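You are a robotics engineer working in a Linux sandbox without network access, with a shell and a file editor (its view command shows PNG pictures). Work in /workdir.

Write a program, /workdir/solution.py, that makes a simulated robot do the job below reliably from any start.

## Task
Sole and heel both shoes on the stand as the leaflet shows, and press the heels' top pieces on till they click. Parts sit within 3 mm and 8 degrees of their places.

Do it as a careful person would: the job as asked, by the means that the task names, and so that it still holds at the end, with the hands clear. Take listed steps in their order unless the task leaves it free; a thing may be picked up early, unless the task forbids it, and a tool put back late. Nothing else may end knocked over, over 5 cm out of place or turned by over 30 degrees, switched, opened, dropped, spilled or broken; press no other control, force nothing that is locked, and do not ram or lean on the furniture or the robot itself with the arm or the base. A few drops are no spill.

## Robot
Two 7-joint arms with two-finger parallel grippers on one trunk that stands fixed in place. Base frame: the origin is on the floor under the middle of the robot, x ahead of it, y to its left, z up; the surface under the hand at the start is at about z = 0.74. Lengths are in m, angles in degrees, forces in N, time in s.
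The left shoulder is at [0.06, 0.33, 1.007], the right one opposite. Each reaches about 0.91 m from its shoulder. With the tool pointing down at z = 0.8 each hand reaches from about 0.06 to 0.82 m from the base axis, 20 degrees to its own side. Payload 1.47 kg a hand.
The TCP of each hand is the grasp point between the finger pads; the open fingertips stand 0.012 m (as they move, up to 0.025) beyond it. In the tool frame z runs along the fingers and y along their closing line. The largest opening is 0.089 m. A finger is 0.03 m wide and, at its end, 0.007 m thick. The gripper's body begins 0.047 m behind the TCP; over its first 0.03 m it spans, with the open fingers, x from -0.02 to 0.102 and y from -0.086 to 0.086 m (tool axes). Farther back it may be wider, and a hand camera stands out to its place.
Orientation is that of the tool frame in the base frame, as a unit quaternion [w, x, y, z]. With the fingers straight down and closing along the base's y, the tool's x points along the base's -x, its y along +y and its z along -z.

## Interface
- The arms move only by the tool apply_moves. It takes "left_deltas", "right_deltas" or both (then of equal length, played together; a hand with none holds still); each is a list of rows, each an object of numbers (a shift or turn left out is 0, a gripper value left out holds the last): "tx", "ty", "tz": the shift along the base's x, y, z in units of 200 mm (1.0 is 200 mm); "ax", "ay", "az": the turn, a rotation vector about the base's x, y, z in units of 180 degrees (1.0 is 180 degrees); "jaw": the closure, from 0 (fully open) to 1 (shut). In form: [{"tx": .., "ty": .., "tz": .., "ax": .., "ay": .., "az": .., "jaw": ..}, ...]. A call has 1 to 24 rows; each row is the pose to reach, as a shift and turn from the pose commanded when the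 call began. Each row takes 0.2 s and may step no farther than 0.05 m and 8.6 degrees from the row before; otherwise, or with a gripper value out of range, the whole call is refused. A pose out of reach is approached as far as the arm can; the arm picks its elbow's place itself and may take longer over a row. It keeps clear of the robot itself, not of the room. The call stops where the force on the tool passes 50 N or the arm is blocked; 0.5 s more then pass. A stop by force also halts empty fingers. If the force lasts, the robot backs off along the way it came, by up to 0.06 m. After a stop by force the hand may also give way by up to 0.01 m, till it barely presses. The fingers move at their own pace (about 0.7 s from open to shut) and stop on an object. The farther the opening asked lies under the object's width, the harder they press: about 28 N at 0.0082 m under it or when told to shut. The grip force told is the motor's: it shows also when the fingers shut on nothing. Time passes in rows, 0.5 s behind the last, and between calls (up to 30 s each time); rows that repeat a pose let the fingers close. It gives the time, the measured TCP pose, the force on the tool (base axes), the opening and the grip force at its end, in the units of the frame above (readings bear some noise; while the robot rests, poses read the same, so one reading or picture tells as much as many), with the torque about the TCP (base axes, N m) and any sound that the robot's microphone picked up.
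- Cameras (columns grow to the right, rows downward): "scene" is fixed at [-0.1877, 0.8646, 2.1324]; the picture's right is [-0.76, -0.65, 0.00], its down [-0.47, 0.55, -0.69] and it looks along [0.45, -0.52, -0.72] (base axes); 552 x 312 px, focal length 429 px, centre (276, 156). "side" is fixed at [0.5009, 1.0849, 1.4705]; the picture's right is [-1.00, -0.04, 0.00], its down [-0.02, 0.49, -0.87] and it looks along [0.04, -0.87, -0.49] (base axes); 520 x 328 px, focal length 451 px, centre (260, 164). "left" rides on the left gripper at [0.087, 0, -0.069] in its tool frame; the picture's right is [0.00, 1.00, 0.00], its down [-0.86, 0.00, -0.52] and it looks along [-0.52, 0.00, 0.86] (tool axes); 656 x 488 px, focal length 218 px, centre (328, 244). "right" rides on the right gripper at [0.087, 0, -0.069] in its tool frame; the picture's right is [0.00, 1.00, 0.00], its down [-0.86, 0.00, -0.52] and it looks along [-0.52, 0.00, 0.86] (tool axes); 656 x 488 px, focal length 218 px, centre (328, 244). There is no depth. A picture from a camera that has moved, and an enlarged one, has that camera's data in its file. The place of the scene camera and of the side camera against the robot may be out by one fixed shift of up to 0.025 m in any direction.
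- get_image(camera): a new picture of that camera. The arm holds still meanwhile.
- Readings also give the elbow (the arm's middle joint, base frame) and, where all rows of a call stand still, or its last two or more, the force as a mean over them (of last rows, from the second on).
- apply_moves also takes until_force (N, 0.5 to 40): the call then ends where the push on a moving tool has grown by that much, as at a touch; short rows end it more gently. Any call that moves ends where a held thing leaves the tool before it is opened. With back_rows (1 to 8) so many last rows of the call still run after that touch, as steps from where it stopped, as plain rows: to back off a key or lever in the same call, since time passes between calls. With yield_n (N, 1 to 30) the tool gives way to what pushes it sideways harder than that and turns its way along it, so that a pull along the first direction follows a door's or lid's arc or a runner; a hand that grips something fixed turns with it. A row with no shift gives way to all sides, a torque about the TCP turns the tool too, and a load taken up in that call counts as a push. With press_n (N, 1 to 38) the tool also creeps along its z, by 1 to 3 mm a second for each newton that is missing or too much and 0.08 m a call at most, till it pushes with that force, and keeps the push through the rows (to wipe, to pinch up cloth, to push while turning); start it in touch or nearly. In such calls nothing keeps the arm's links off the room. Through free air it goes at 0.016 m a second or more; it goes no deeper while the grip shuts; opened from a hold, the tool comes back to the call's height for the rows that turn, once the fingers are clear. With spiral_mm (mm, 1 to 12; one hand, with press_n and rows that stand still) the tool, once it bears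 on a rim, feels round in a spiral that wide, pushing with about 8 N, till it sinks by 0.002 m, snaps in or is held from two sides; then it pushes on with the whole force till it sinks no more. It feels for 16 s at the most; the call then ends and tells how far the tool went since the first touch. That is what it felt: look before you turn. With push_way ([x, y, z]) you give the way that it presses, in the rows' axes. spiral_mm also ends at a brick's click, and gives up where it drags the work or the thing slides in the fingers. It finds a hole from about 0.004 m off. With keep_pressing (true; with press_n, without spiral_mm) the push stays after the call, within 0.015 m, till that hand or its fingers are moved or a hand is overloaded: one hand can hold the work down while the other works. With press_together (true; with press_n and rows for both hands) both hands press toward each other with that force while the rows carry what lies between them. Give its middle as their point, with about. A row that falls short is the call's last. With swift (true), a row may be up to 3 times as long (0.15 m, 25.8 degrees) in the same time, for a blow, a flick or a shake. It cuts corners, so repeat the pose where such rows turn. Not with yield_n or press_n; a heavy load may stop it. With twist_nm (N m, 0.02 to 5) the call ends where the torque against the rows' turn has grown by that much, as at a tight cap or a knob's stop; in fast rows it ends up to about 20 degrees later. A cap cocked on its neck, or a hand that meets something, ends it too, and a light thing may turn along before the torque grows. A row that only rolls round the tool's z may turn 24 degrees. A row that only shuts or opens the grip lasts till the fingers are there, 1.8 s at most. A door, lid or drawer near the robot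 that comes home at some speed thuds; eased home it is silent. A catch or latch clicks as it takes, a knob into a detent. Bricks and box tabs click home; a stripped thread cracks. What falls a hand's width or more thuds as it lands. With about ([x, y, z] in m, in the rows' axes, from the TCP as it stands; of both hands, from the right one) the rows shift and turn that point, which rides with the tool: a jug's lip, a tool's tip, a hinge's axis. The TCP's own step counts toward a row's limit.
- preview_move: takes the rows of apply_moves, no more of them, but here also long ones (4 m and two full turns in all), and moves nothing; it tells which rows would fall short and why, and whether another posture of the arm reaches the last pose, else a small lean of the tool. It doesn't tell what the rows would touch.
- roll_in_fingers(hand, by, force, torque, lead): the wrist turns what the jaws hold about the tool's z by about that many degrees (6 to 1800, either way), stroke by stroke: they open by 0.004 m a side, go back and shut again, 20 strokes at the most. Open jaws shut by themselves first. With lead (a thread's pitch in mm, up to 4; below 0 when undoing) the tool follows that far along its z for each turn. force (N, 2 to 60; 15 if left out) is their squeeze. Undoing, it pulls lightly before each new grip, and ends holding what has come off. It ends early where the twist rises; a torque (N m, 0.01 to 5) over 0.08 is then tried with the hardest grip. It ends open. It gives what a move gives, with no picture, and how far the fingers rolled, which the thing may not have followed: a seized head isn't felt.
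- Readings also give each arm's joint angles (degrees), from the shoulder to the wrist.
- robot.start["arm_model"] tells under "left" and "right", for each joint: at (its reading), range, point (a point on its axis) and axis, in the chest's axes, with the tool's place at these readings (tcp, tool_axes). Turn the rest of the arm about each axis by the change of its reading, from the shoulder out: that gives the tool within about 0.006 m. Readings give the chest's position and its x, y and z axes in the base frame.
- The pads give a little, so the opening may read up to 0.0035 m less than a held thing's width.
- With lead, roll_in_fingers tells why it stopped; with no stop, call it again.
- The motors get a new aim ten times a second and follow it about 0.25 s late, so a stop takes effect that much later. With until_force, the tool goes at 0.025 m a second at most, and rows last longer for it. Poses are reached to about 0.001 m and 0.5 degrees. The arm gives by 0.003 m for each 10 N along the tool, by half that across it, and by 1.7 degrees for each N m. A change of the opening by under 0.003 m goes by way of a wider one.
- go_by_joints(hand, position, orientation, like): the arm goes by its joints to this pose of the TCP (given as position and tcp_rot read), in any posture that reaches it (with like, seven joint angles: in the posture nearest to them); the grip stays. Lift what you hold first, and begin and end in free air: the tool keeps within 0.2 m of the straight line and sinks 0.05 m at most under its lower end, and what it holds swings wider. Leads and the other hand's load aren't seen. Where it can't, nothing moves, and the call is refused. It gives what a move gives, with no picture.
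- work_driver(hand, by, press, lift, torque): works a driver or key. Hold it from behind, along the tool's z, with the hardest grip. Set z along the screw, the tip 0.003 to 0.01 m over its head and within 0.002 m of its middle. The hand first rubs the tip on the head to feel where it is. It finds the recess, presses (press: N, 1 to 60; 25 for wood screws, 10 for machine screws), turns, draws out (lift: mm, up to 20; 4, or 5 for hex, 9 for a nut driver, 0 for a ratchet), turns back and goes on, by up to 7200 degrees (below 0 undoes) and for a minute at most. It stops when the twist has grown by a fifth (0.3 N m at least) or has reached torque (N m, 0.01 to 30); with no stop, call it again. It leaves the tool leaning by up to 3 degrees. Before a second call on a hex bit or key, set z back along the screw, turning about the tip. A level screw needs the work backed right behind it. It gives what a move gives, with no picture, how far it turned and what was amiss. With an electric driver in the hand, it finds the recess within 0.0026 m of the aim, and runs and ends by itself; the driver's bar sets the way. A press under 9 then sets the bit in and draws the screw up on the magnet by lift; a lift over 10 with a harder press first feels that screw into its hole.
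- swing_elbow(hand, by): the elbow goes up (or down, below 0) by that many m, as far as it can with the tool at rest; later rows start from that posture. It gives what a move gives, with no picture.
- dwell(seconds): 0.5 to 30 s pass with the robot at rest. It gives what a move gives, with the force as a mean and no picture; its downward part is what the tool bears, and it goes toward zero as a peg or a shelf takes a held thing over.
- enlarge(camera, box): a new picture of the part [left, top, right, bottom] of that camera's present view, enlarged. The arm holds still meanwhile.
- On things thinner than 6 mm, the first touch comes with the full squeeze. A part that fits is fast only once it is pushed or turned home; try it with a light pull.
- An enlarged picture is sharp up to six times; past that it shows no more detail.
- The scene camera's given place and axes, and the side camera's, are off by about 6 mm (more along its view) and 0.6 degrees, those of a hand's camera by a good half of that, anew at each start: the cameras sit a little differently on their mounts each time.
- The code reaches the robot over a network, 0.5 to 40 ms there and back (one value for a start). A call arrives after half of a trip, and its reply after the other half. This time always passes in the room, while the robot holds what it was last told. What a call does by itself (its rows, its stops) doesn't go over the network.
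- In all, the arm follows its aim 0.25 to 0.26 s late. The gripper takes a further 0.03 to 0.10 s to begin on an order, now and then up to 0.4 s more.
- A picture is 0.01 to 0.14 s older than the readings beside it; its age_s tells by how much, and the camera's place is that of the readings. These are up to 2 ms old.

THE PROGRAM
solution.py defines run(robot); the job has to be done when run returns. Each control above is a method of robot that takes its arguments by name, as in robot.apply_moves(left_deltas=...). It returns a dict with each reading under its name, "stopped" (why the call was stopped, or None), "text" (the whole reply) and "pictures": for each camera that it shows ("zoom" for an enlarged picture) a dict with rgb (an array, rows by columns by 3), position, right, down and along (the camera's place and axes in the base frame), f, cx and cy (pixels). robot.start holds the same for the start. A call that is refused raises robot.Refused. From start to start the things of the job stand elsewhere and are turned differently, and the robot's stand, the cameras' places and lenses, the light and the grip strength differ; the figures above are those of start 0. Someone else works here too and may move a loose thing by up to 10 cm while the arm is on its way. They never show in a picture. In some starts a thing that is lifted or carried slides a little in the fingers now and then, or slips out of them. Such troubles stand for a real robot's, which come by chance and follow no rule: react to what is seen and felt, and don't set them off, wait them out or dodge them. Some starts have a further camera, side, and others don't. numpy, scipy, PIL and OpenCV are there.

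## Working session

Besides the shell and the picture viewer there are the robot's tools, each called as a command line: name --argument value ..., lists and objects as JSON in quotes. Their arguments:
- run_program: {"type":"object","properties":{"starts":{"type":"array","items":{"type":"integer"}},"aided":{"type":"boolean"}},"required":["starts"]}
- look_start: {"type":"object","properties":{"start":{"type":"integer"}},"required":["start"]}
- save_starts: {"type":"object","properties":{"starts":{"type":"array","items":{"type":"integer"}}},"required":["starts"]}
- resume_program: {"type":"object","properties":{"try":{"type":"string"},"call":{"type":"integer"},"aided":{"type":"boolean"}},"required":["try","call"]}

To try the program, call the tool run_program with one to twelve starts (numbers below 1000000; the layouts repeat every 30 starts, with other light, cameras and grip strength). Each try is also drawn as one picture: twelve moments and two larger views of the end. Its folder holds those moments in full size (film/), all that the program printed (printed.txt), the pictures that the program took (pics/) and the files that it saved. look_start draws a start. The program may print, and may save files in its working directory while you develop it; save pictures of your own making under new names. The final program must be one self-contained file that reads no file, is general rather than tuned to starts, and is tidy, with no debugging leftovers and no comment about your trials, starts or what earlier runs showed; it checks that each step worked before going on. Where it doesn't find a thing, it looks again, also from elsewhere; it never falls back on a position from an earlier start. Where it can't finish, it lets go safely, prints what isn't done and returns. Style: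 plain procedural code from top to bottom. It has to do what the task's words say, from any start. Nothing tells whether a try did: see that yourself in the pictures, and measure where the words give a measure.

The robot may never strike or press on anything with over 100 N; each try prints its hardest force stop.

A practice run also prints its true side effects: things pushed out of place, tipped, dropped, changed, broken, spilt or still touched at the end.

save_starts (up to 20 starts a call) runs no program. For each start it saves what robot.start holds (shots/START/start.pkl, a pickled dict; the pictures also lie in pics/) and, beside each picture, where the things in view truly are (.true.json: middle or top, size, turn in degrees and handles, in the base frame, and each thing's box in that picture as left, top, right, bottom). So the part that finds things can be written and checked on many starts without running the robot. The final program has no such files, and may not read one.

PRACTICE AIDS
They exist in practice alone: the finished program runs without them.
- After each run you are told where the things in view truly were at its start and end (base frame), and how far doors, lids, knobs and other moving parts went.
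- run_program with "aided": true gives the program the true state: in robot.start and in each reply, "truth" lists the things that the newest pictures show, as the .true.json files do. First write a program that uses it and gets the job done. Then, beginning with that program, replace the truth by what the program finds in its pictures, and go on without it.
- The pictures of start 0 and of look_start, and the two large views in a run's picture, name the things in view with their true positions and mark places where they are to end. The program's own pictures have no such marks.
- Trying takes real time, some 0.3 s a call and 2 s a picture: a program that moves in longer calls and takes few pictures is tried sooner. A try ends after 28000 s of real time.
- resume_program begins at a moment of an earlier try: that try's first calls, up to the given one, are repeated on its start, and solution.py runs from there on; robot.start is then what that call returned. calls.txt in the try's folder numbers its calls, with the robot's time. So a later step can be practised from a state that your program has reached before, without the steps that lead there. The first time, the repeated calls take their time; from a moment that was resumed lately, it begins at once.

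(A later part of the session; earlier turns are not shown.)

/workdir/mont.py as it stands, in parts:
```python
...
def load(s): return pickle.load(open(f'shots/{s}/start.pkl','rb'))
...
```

run_program --starts '[6]' --aided true

```text
start 6: the program ran to its end; ended at 15 s after 14 calls; force stops 0; side effects: none; picture: runs/004_start6/film.png
truly, at the start (base frame, m): blue shank middle [0.708, -0.517, 0.757], turned -10.0 degrees; right-foot cork filler middle [0.598, -0.499, 0.757], turned -10.0 degrees; right-foot treaded outsole middle [0.635, -0.319, 0.758], turned -10.0 degrees; cream heel lift middle [0.662, -0.427, 0.758], turned -10.0 degrees; brown heel lift middle [0.501, -0.4, 0.758], turned -10.0 degrees; orange heel lift middle [0.745, -0.442, 0.758], turned -10.0 degrees; red heel lift middle [0.584, -0.414, 0.758], turned -10.0 degrees; blue shank middle [0.793, 0.328, 0.757], turned 5.0 degrees; left-foot cork filler middle [0.682, 0.318, 0.757], turned 5.0 degrees; left-foot treaded outsole middle [0.705, 0.136, 0.758], turned 5.0 degrees; cream heel lift middle [0.659, 0.234, 0.758], turned 5.0 degrees; brown heel lift middle [0.823, 0.249, 0.758], turned 5.0 degrees; orange heel lift middle [0.579, 0.226, 0.758], turned 5.0 degrees; red heel lift middle [0.743, 0.242, 0.758], turned 5.0 degrees; black heel top piece middle [0.493, -0.48, 0.759], turned -10.0 degrees; black heel top piece middle [0.576, 0.308, 0.759], turned 5.0 degrees
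truly, at the end (base frame, m): blue shank middle [0.708, -0.517, 0.757], turned -10.0 degrees; right-foot cork filler middle [0.598, -0.499, 0.757], turned -10.0 degrees; right-foot treaded outsole middle [0.635, -0.319, 0.758], turned -10.0 degrees; cream heel lift middle [0.662, -0.427, 0.758], turned -10.0 degrees; brown heel lift middle [0.501, -0.4, 0.758], turned -10.0 degrees; orange heel lift middle [0.745, -0.442, 0.758], turned -10.0 degrees; red heel lift middle [0.584, -0.414, 0.758], turned -10.0 degrees; blue shank middle [0.793, 0.328, 0.757], turned 5.0 degrees; left-foot cork filler middle [0.682, 0.318, 0.757], turned 5.0 degrees; left-foot treaded outsole middle [0.705, 0.136, 0.758], turned 5.0 degrees; cream heel lift middle [0.659, 0.234, 0.758], turned 5.0 degrees; brown heel lift middle [0.823, 0.249, 0.758], turned 5.0 degrees; orange heel lift middle [0.579, 0.226, 0.758], turned 5.0 degrees; red heel lift middle [0.743, 0.242, 0.758], turned 5.0 degrees; black heel top piece middle [0.493, -0.48, 0.759], turned -10.0 degrees; black heel top piece middle [0.576, 0.308, 0.759], turned 5.0 degrees
2.84 times; it has an f, cx and cy of its own
1.64 times; it has an f, cx and cy of its own
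None [0.6609, -0.2215, 1.0008] []
time_s: 2.0
left_position: [0.3952, 0.5493, 1.1275]
left_tcp_rot: [0.0, 0.0, 1.0, 0.0]
left_contact_force: [1.0, 0.2, 0.3]
left_moment: [0.01, -0.01, 0.01]
left_grip_width: 0.089
left_finger_force: 0.2
left_joint angles: [-54.0, -14.8, 17.4, 105.2, 4.3, 88.9, 142.8]
left_elbow: [0.0557, 0.2988, 1.3051]
right_position: [0.6609, -0.2215, 1.0008]
right_tcp_rot: [0.214, 0.0, 0.977, -0.002]
right_contact_force: [0.0, -0.5, 0.3]
right_moment: [-0.07, 0.03, 0.0]
right_grip_width: 0.089
right_finger_force: 0.1
right_joint angles: [57.9, 14.6, -50.1, 108.1, 10.3, 38.3, -175.5]
right_elbow: [0.1513, -0.2639, 1.2832]
right joints allow a turn about the tool's z of: [360.0, 0.0]
chest position: [-0.0, 0.0003, 1.0069]
chest axes: [[1.0, 0.0, 0.0], [0.0, 1.0, -0.0001], [0.0, 0.0001, 1.0]]
taken
None [0.7194, -0.2401, 0.9988] []
None [0.6202, -0.3981, 0.9198] []
stopped in row 6 (right hand): the arm was blocked; the commanded pose is now the measured one [0.4538, -0.4004, 1.0459] []
None [0.6029, 0.0421, 0.9915] []
None [0.6974, 0.2195, 0.9201] []
```

```bash
cd /workdir; ls runs/004_start6 runs/004_start6/*/; cat runs/004_start6/calls.txt
```

```text
runs/004_start6:
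calls.txt
film
film.png
pics
printed.txt
solution.py

runs/004_start6/film/:
00_0s.png
01_0s.png
02_6s.png
03_6s.png
04_6s.png
05_6s.png
06_12s.png
07_12s.png
08_12s.png
09_12s.png
10_15s.png
11_15s.png

runs/004_start6/pics/:
000_left.json
000_left.png
000_right.json
000_right.png
000_scene.json
000_scene.png
000_side.json
000_side.png
001_zoom.json
001_zoom.png
002_zoom.json
002_zoom.png
004_right.json
004_right.png
005_zoom.json
005_zoom.png
007_right.json
007_right.png
010_right.json
010_right.png
014_left.json
014_left.png
016_left.json
016_left.png
1 0.1 s enlarge
2 0.1 s enlarge
3 2.0 s apply_moves
4 2.0 s get_image
5 2.0 s enlarge
6 3.3 s apply_moves
7 3.3 s get_image
8 5.8 s apply_moves
9 5.8 s get_image
10 8.6 s apply_moves
11 12.4 s apply_moves
12 12.4 s get_image
13 14.9 s apply_moves
14 14.9 s get_image
```

View /workdir/runs/004_start6/film.png

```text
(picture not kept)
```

View /workdir/runs/004_start6/pics/004_right.png

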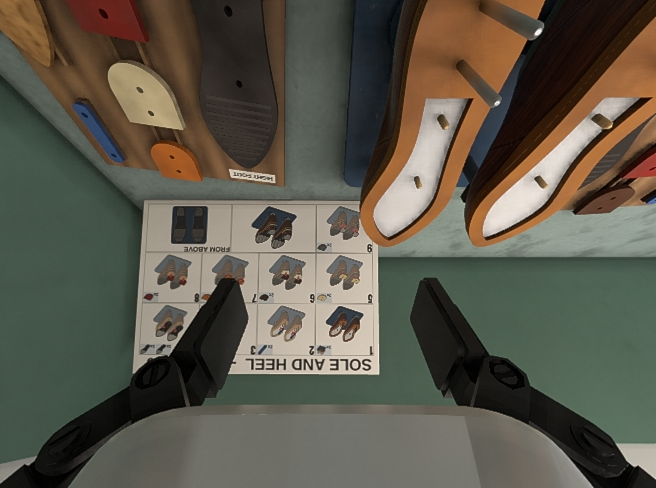

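View /workdir/runs/004_start6/pics/005_zoom.png

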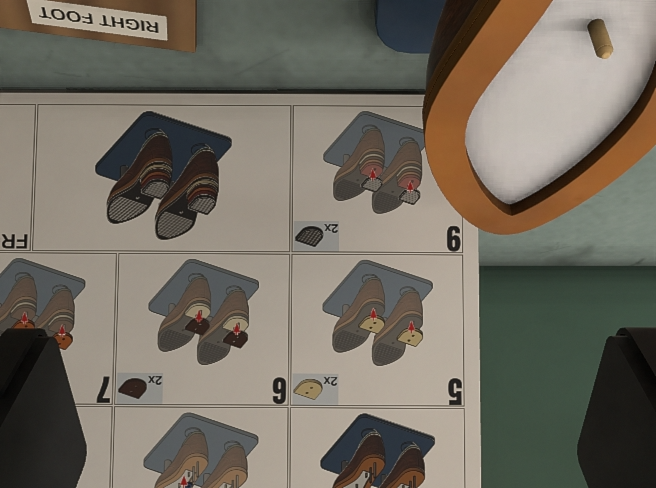

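View /workdir/runs/004_start6/pics/014_left.png

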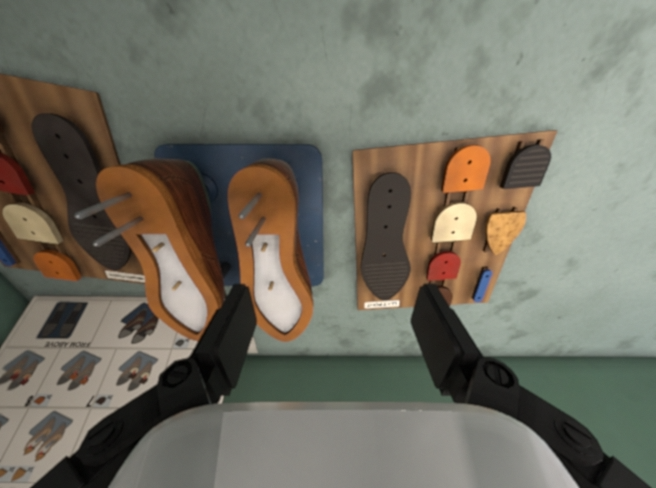

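View /workdir/runs/004_start6/pics/016_left.png

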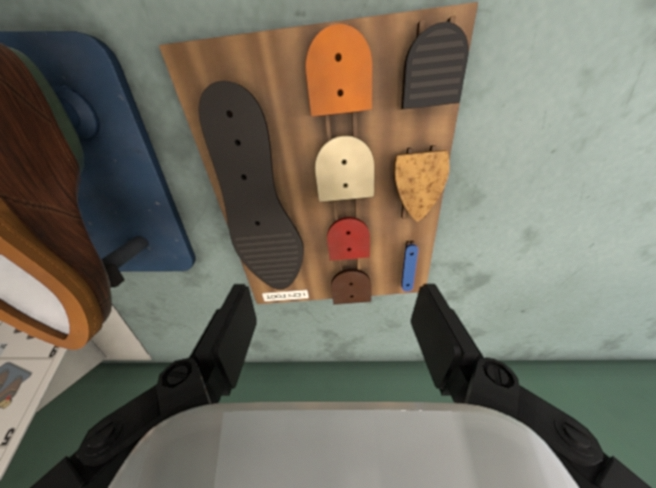

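```bash
cd /workdir; cat > base.py <<'E'
import numpy as np, pickle
from scipy.spatial.transform import Rotation as Rot
def quat(q): return Rot.from_quat([q[1],q[2],q[3],q[0]])
DOWN=quat([0,0,1,0])
def ori(yaw=0,pitch=0,roll=0): return Rot.from_euler('z',yaw,degrees=True)*Rot.from_euler('y',pitch,degrees=True)*Rot.from_euler('x',roll,degrees=True)*DOWN
st={}
def go(h,p,R,jaw=None,**kw):
    robot=st['robot']
    r=st['r']; p0=np.array(r[h+'_position']); R0=quat(r[h+'_tcp_rot'])
    d=np.array(p)-p0; w=(R*R0.inv()).as_rotvec(degrees=True)
    n=int(max(np.linalg.norm(d)/0.03,np.linalg.norm(w)/6))+1
    rows=[]
    for i in range(1,n+1):
        a=d*i/n/0.2; b=w*i/n/180
        rows.append(dict(tx=a[0],ty=a[1],tz=a[2],ax=b[0],ay=b[1],az=b[2]))
        if jaw is not None: rows[-1]['jaw']=jaw
    st['r']=robot.apply_moves(**{h+'_deltas':rows},**kw)
    print(st['r']['stopped'],st['r'][h+'_position'],st['r'][h+'_joint angles'])
    return st['r']
def proj(pic,P):
    d=np.array(P)-pic['position']; z=d@pic['along']
    return np.array([pic['cx']+pic['f']*(d@pic['right'])/z,pic['cy']+pic['f']*(d@pic['down'])/z]).T
E
cat base.py > solution.py; cat >> solution.py <<'E'
def run(robot):
    st['robot']=robot; st['r']=robot.start
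    go('right',[0.66,-0.26,1.10],ori(0,-10))
    go('right',[0.68,-0.26,1.05],ori(0,-30))
    p=robot.get_image(camera='right')
    for y in (130,190,250):
        for x in (170,250,330,410):
            print(robot.enlarge(camera='right',box=[x,y,x+109,y+81])['text'])
    go('right',[0.45,-0.40,1.10],ori(0,0))
    go('left',[0.60,0.2,1.05],ori(0,0))
    go('left',[0.70,-0.05,1.0],ori(0,20))
    robot.get_image(camera='left')
    go('left',[0.72,-0.10,1.0],ori(0,30))
    robot.get_image(camera='left')
    robot.enlarge(camera='left',box=[164,40,492,284])
E
```

```text
(no output)
```

run_program --starts '[6]'

```text
start 6: the program ran to its end; ended at 14 s after 22 calls; force stops 0; side effects: none; picture: runs/005_start6/film.png
truly, at the start (base frame, m): blue shank middle [0.708, -0.517, 0.757], turned -10.0 degrees; right-foot cork filler middle [0.598, -0.499, 0.757], turned -10.0 degrees; right-foot treaded outsole middle [0.635, -0.319, 0.758], turned -10.0 degrees; cream heel lift middle [0.662, -0.427, 0.758], turned -10.0 degrees; brown heel lift middle [0.501, -0.4, 0.758], turned -10.0 degrees; orange heel lift middle [0.745, -0.442, 0.758], turned -10.0 degrees; red heel lift middle [0.584, -0.414, 0.758], turned -10.0 degrees; blue shank middle [0.793, 0.328, 0.757], turned 5.0 degrees; left-foot cork filler middle [0.682, 0.318, 0.757], turned 5.0 degrees; left-foot treaded outsole middle [0.705, 0.136, 0.758], turned 5.0 degrees; cream heel lift middle [0.659, 0.234, 0.758], turned 5.0 degrees; brown heel lift middle [0.823, 0.249, 0.758], turned 5.0 degrees; orange heel lift middle [0.579, 0.226, 0.758], turned 5.0 degrees; red heel lift middle [0.743, 0.242, 0.758], turned 5.0 degrees; black heel top piece middle [0.493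, -0.48, 0.759], turned -10.0 degrees; black heel top piece middle [0.576, 0.308, 0.759], turned 5.0 degrees
truly, at the end (base frame, m): blue shank middle [0.708, -0.517, 0.757], turned -10.0 degrees; right-foot cork filler middle [0.598, -0.499, 0.757], turned -10.0 degrees; right-foot treaded outsole middle [0.635, -0.319, 0.758], turned -10.0 degrees; cream heel lift middle [0.662, -0.427, 0.758], turned -10.0 degrees; brown heel lift middle [0.501, -0.4, 0.758], turned -10.0 degrees; orange heel lift middle [0.745, -0.442, 0.758], turned -10.0 degrees; red heel lift middle [0.584, -0.414, 0.758], turned -10.0 degrees; blue shank middle [0.793, 0.328, 0.757], turned 5.0 degrees; left-foot cork filler middle [0.682, 0.318, 0.757], turned 5.0 degrees; left-foot treaded outsole middle [0.705, 0.136, 0.758], turned 5.0 degrees; cream heel lift middle [0.659, 0.234, 0.758], turned 5.0 degrees; brown heel lift middle [0.823, 0.249, 0.758], turned 5.0 degrees; orange heel lift middle [0.579, 0.226, 0.758], turned 5.0 degrees; red heel lift middle [0.743, 0.242, 0.758], turned 5.0 degrees; black heel top piece middle [0.493, -0.48, 0.759], turned -10.0 degrees; black heel top piece middle [0.576, 0.308, 0.759], turned 5.0 degrees
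None [0.6584, -0.2579, 1.1003] [18.9, 18.6, -15.1, 74.4, 4.0, 77.9, -175.4]
None [0.6811, -0.2618, 1.0505] [21.8, 7.9, -15.4, 105.6, -2.6, 37.0, -171.2]
6.02 times; it has an f, cx and cy of its own
6.02 times; it has an f, cx and cy of its own
6.02 times; it has an f, cx and cy of its own
6.02 times; it has an f, cx and cy of its own
6.02 times; it has an f, cx and cy of its own
6.02 times; it has an f, cx and cy of its own
6.02 times; it has an f, cx and cy of its own
6.02 times; it has an f, cx and cy of its own
6.02 times; it has an f, cx and cy of its own
6.02 times; it has an f, cx and cy of its own
6.02 times; it has an f, cx and cy of its own
6.02 times; it has an f, cx and cy of its own
None [0.4529, -0.4005, 1.0993] [46.5, -23.9, -44.9, 110.7, -16.5, 86.4, -175.3]
None [0.5962, 0.2003, 1.0499] [-111.7, -36.2, 100.9, 82.9, 35.5, 89.4, 171.2]
None [0.6339, 0.1214, 1.0356] [-132.3, -66.1, 78.5, 46.9, 78.3, 120.6, 175.7]
None [0.6335, 0.119, 1.0345] [-134.1, -71.8, 65.2, 46.6, 92.1, 126.6, 175.5]
```

```bash
cd /workdir; ls runs/005_start6/pics; cat runs/005_start6/pics/004_zoom.json; python3 -c "
import cv2,json,glob,numpy as np
out=np.zeros((1250,2150,3),np.uint8)
for f in sorted(glob.glob('runs/005_start6/pics/*zoom.json'))[:12]:
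    j=json.load(open(f)); im=cv2.imread(f[:-4]+'png')
    s=j['f']/218; x0=int(round(-j['cx']+(328-170)*s)); y0=int(round(-j['cy']+(244-130)*s))
    x0=max(x0,0);y0=max(y0,0)
    h,w=im.shape[:2]; out[y0:y0+h,x0:x0+w]=im
cv2.imwrite('v/leaf.png',out[::-1,::-1])
"
```

```text
000_left.json
000_left.png
000_right.json
000_right.png
000_scene.json
000_scene.png
000_side.json
000_side.png
003_right.json
003_right.png
004_zoom.json
004_zoom.png
005_zoom.json
005_zoom.png
006_zoom.json
006_zoom.png
007_zoom.json
007_zoom.png
008_zoom.json
008_zoom.png
009_zoom.json
009_zoom.png
010_zoom.json
010_zoom.png
011_zoom.json
011_zoom.png
012_zoom.json
012_zoom.png
013_zoom.json
013_zoom.png
014_zoom.json
014_zoom.png
015_zoom.json
015_zoom.png
021_left.json
021_left.png
023_left.json
023_left.png
024_zoom.json
024_zoom.png
{"position": [0.571, -0.2619, 1.0674], "right": [0.0027, 1.0, -0.0018], "down": [0.4821, 0.0003, 0.8762], "along": [0.8762, -0.0032, -0.4821], "f": 1312.3, "cx": 950.9, "cy": 686.3, "age_s": 0.034}
```

View /workdir/v/leaf.png

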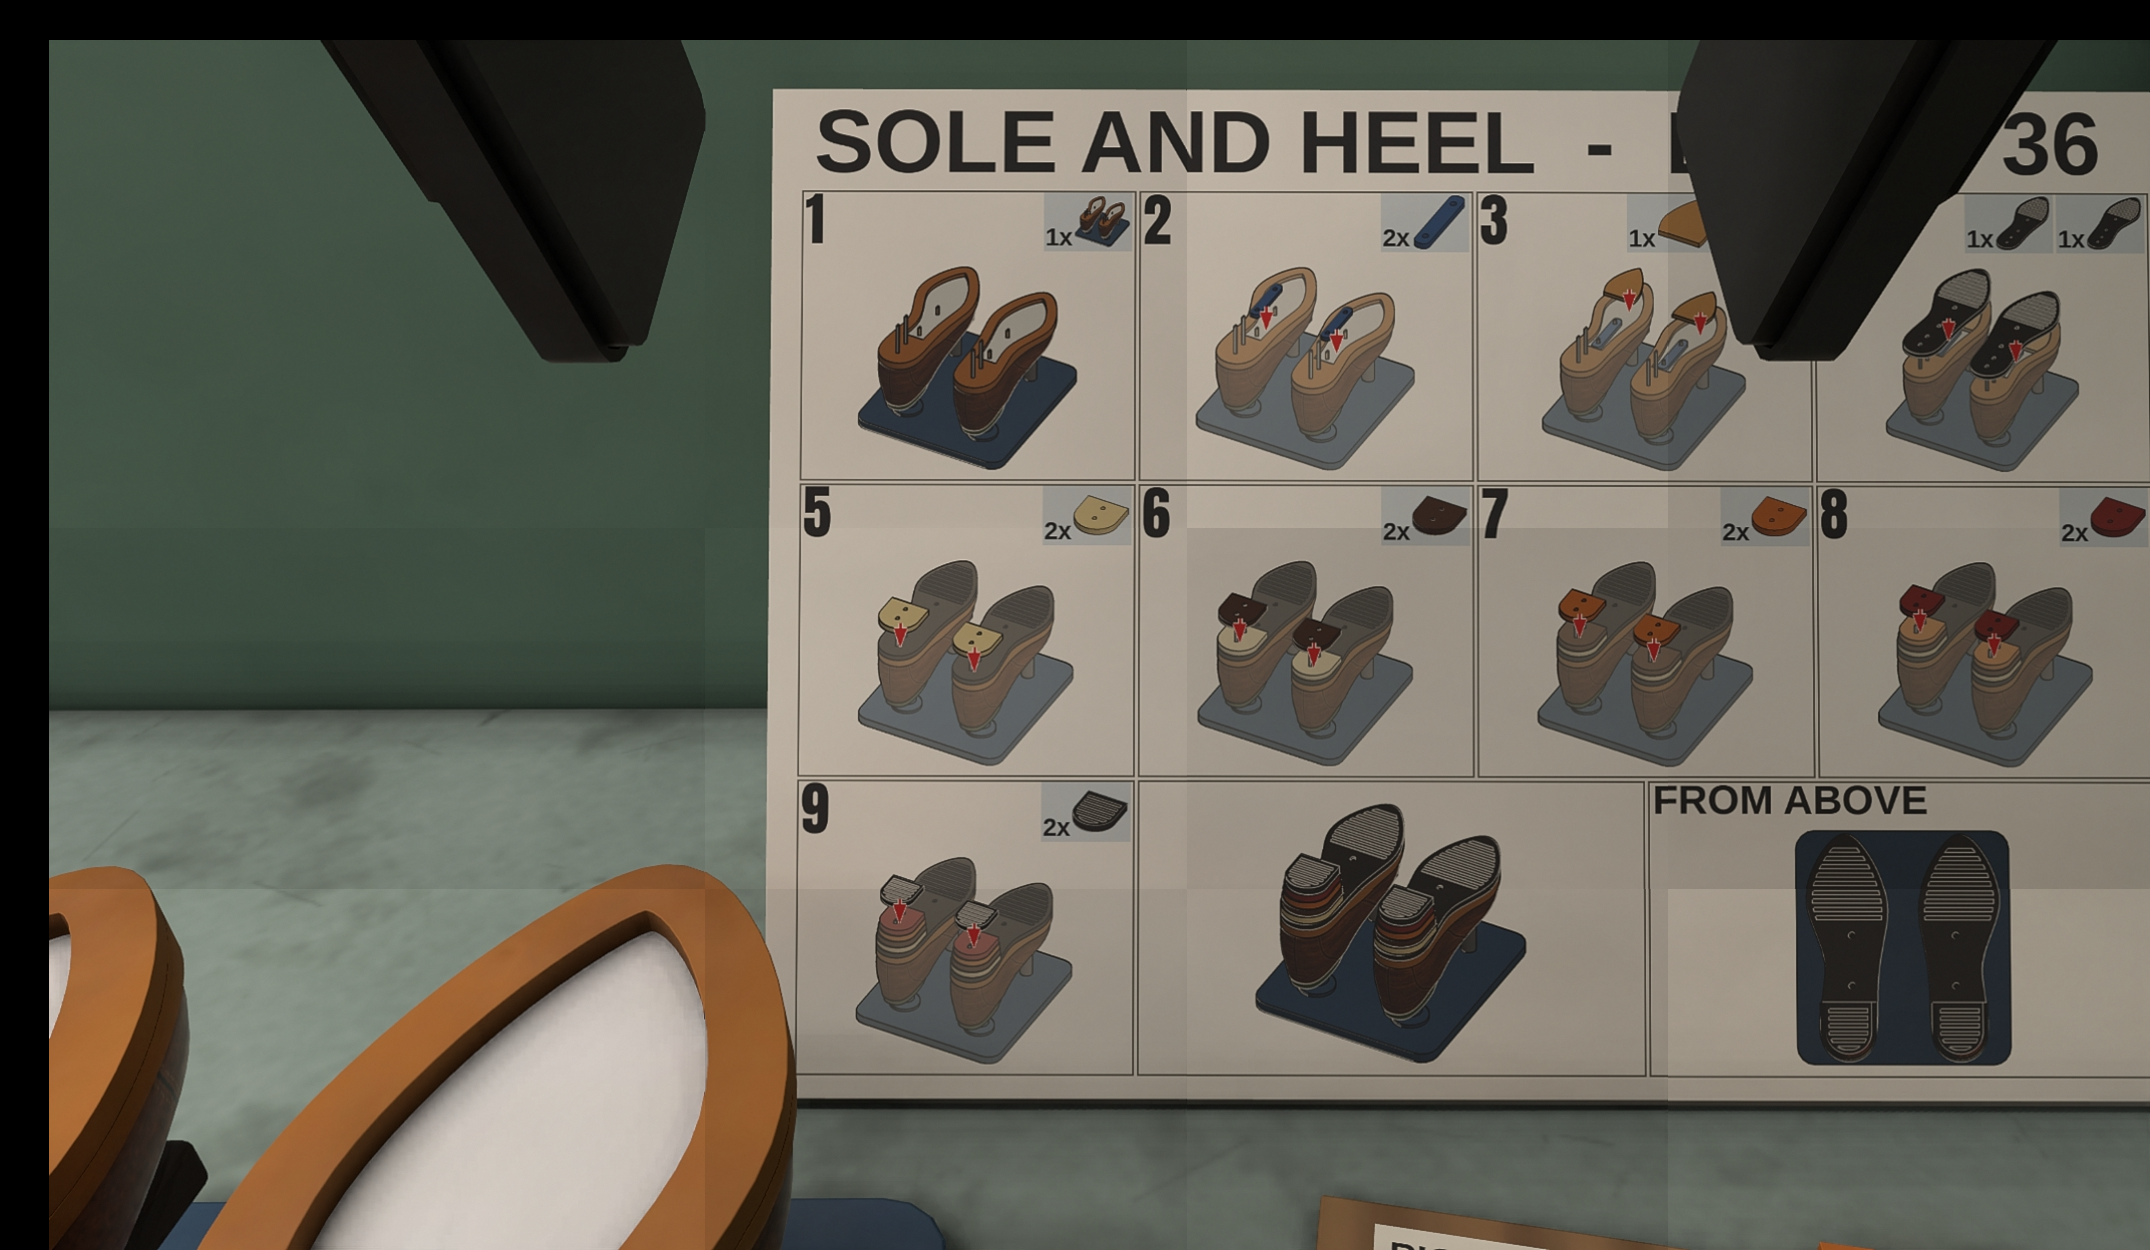

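```bash
cd /workdir; cat >> base.py <<'E'
def flip(h,yaw=180):
    robot=st['robot']; r=st['r']
    j=r[h+'_joint angles'][6]
    sg=-np.sign(j)*(1 if h=='left' else -1)
    rows=[dict(az=sg*(i+1)/9) for i in range(9)]
    st['r']=robot.apply_moves(**{h+'_deltas':rows}); print(st['r']['stopped'],st['r'][h+'_position'],st['r'][h+'_joint angles'],st['r'][h+'_tcp_rot'])
def snap(h,name,P=None,half=82):
    robot=st['robot']
    r=robot.get_image(camera=h); pic=r['pictures'][h]
    st.setdefault('pics',{})[name]=pic
    if P is not None:
        u,v=proj(pic,P); hh=half*488/656
        u=np.clip(u,half,656-half); v=np.clip(v,hh,488-hh)
        z=robot.enlarge(camera=h,box=[int(u-half),int(v-hh),int(u+half),int(v+hh)])
        st['pics'][name+'z']=z['pictures']['zoom']
    pickle.dump(st['pics'],open('pics.pkl','wb'))
E
cat base.py > solution.py; cat >> solution.py <<'E'
def run(robot):
    st['robot']=robot; st['r']=robot.start
    flip('left'); flip('right')
    go('right',[0.45,-0.40,1.10],ori(180))
    go('left',[0.55,0.2,1.05],ori(180))
    H=[0.60,-0.04,0.9]
    go('left',[0.60,-0.04,1.05],ori(180)); snap('left','a',[0.68,-0.04,0.88],160)
    go('left',[0.55,-0.04,1.0],ori(180)); snap('left','b',[0.62,-0.04,0.88],160)
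    go('left',[0.65,-0.04,1.0],ori(180)); snap('left','c',[0.70,-0.04,0.88],160)
    go('left',[0.65,0.04,1.0],ori(220)); snap('left','d',[0.66,-0.04,0.88],160)
    go('left',[0.62,-0.08,1.0],ori(140)); snap('left','e',[0.66,-0.04,0.88],160)
    go('left',[0.65,0.06,1.0],ori(270)); snap('left','f',[0.66,-0.04,0.88],160)
    go('left',[0.65,0.10,0.93],ori(270)); snap('left','g',[0.62,-0.04,0.90],110)
    go('left',[0.65,0.14,0.93],ori(180)); snap('left','h',[0.70,0.136,0.76],160)
    go('left',[0.62,0.24,0.87],ori(180)); snap('left','i',[0.66,0.24,0.76],160)
    go('left',[0.68,0.31,0.87],ori(180)); snap('left','j',[0.73,0.32,0.76],160)
    go('left',[0.55,0.29,0.85],ori(180)); snap('left','k',[0.58,0.30,0.76],110)
    go('left',[0.62,0.33,0.85],ori(270)); snap('left','l',[0.64,0.28,0.76],160)
    go('left',[0.55,0.33,0.95],ori(180))
    go('right',[0.55,-0.36,0.95],ori(180)); snap('right','m',[0.63,-0.4,0.76],160)
    go('right',[0.58,-0.2,1.02],ori(180)); snap('right','n',[0.66,-0.16,0.88],160)
E
```

```text
(no output)
```

run_program --starts '[6]'

```text
start 6: the program ran to its end; ended at 46 s after 47 calls; force stops 0; side effects: none; picture: runs/006_start6/film.png
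truly, at the start (base frame, m): blue shank middle [0.708, -0.517, 0.757], turned -10.0 degrees; right-foot cork filler middle [0.598, -0.499, 0.757], turned -10.0 degrees; right-foot treaded outsole middle [0.635, -0.319, 0.758], turned -10.0 degrees; cream heel lift middle [0.662, -0.427, 0.758], turned -10.0 degrees; brown heel lift middle [0.501, -0.4, 0.758], turned -10.0 degrees; orange heel lift middle [0.745, -0.442, 0.758], turned -10.0 degrees; red heel lift middle [0.584, -0.414, 0.758], turned -10.0 degrees; blue shank middle [0.793, 0.328, 0.757], turned 5.0 degrees; left-foot cork filler middle [0.682, 0.318, 0.757], turned 5.0 degrees; left-foot treaded outsole middle [0.705, 0.136, 0.758], turned 5.0 degrees; cream heel lift middle [0.659, 0.234, 0.758], turned 5.0 degrees; brown heel lift middle [0.823, 0.249, 0.758], turned 5.0 degrees; orange heel lift middle [0.579, 0.226, 0.758], turned 5.0 degrees; red heel lift middle [0.743, 0.242, 0.758], turned 5.0 degrees; black heel top piece middle [0.493, -0.48, 0.759], turned -10.0 degrees; black heel top piece middle [0.576, 0.308, 0.759], turned 5.0 degrees
truly, at the end (base frame, m): blue shank middle [0.708, -0.517, 0.757], turned -10.0 degrees; right-foot cork filler middle [0.598, -0.499, 0.757], turned -10.0 degrees; right-foot treaded outsole middle [0.635, -0.319, 0.758], turned -10.0 degrees; cream heel lift middle [0.662, -0.427, 0.758], turned -10.0 degrees; brown heel lift middle [0.501, -0.4, 0.758], turned -10.0 degrees; orange heel lift middle [0.745, -0.442, 0.758], turned -10.0 degrees; red heel lift middle [0.584, -0.414, 0.758], turned -10.0 degrees; blue shank middle [0.793, 0.328, 0.757], turned 5.0 degrees; left-foot cork filler middle [0.682, 0.318, 0.757], turned 5.0 degrees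; left-foot treaded outsole middle [0.705, 0.136, 0.758], turned 5.0 degrees; cream heel lift middle [0.659, 0.234, 0.758], turned 5.0 degrees; brown heel lift middle [0.823, 0.249, 0.758], turned 5.0 degrees; orange heel lift middle [0.579, 0.226, 0.758], turned 5.0 degrees; red heel lift middle [0.743, 0.242, 0.758], turned 5.0 degrees; black heel top piece middle [0.493, -0.48, 0.759], turned -10.0 degrees; black heel top piece middle [0.576, 0.308, 0.759], turned 5.0 degrees
None [0.3946, 0.5498, 1.1272] [-31.2, -14.0, -1.8, 105.2, -0.5, 88.7, -33.0] [-0.001, 1.0, -0.001, -0.001]
None [0.3965, -0.2393, 1.0471] [25.5, -25.8, -8.5, 128.2, -3.7, 77.4, 18.9] [-0.001, 1.0, -0.003, -0.001]
None [0.449, -0.4002, 1.0997] [20.2, -17.7, -25.3, 111.2, -7.3, 85.0, -3.5]
None [0.5475, 0.1987, 1.0491] [-12.6, 5.8, 29.4, 97.3, -3.0, 77.8, 17.3]
None [0.6015, -0.0374, 1.0505] [25.1, 49.2, 28.1, 33.2, -21.1, 100.2, 40.3]
None [0.5511, -0.0402, 1.0013] [13.2, 33.1, 35.7, 71.5, -19.0, 81.0, 47.3]
None [0.6277, -0.0409, 1.0006] [28.0, 60.3, 27.9, 20.7, -24.2, 101.2, 38.1]
None [0.6511, 0.0397, 0.9997] [18.5, 43.6, 16.0, 49.8, -11.3, 88.0, 70.4]
None [0.6285, -0.0458, 0.9979] [29.6, 59.0, 19.3, 22.7, -16.9, 99.0, 19.5]
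None [0.6514, 0.0604, 1.0014] [23.8, 38.9, 1.2, 56.4, -0.8, 84.6, 115.2]
None [0.649, 0.1016, 0.9296] [20.9, 34.0, 0.5, 76.0, -0.4, 70.0, 111.2]
None [0.6487, 0.1381, 0.9294] [7.6, 32.0, 14.2, 80.2, -8.0, 69.0, 22.7]
None [0.6201, 0.2425, 0.8698] [-1.6, 24.6, 12.0, 101.5, -6.1, 54.7, 12.9]
None [0.6798, 0.3052, 0.8703] [-5.2, 34.3, 9.8, 86.0, -6.4, 59.9, 6.1]
None [0.5459, 0.2906, 0.8517] [-6.3, 12.4, 11.3, 122.1, -3.5, 46.0, 7.1]
None [0.6248, 0.332, 0.848] [0.9, 25.6, -1.2, 103.1, 0.7, 51.5, 89.1]
None [0.551, 0.3291, 0.9509] [-7.9, 4.9, 8.1, 114.0, -0.3, 61.1, 0.6]
None [0.5488, -0.3594, 0.9495] [21.0, 5.1, -25.2, 114.4, 2.5, 60.8, -5.3]
None [0.582, -0.1976, 1.0192] [29.0, 12.5, -16.6, 93.4, 3.3, 74.8, 11.8]
```

```bash
cd /workdir; ls runs/006_start6; python3 -c "
import pickle,cv2,numpy as np
P=pickle.load(open('runs/006_start6/pics.pkl','rb'))
def m(keys,f):
    ims=[cv2.resize(P[k]['rgb'][:,:,::-1],(656,488)) for k in keys]
    for k,i in zip(keys,ims): cv2.putText(i,k,(5,20),0,0.7,(0,255,255),2)
    cv2.imwrite(f,np.vstack([np.hstack(ims[i:i+3]) for i in range(0,len(ims),3)]))
m(['a','az','bz','cz','dz','ez'],'v/m1.png'); m(['fz','gz','hz','iz','jz','kz'],'v/m2.png'); m(['lz','m','mz','n','nz','g'],'v/m3.png')
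"
```

```text
calls.txt
film
film.png
pics
pics.pkl
printed.txt
solution.py
```

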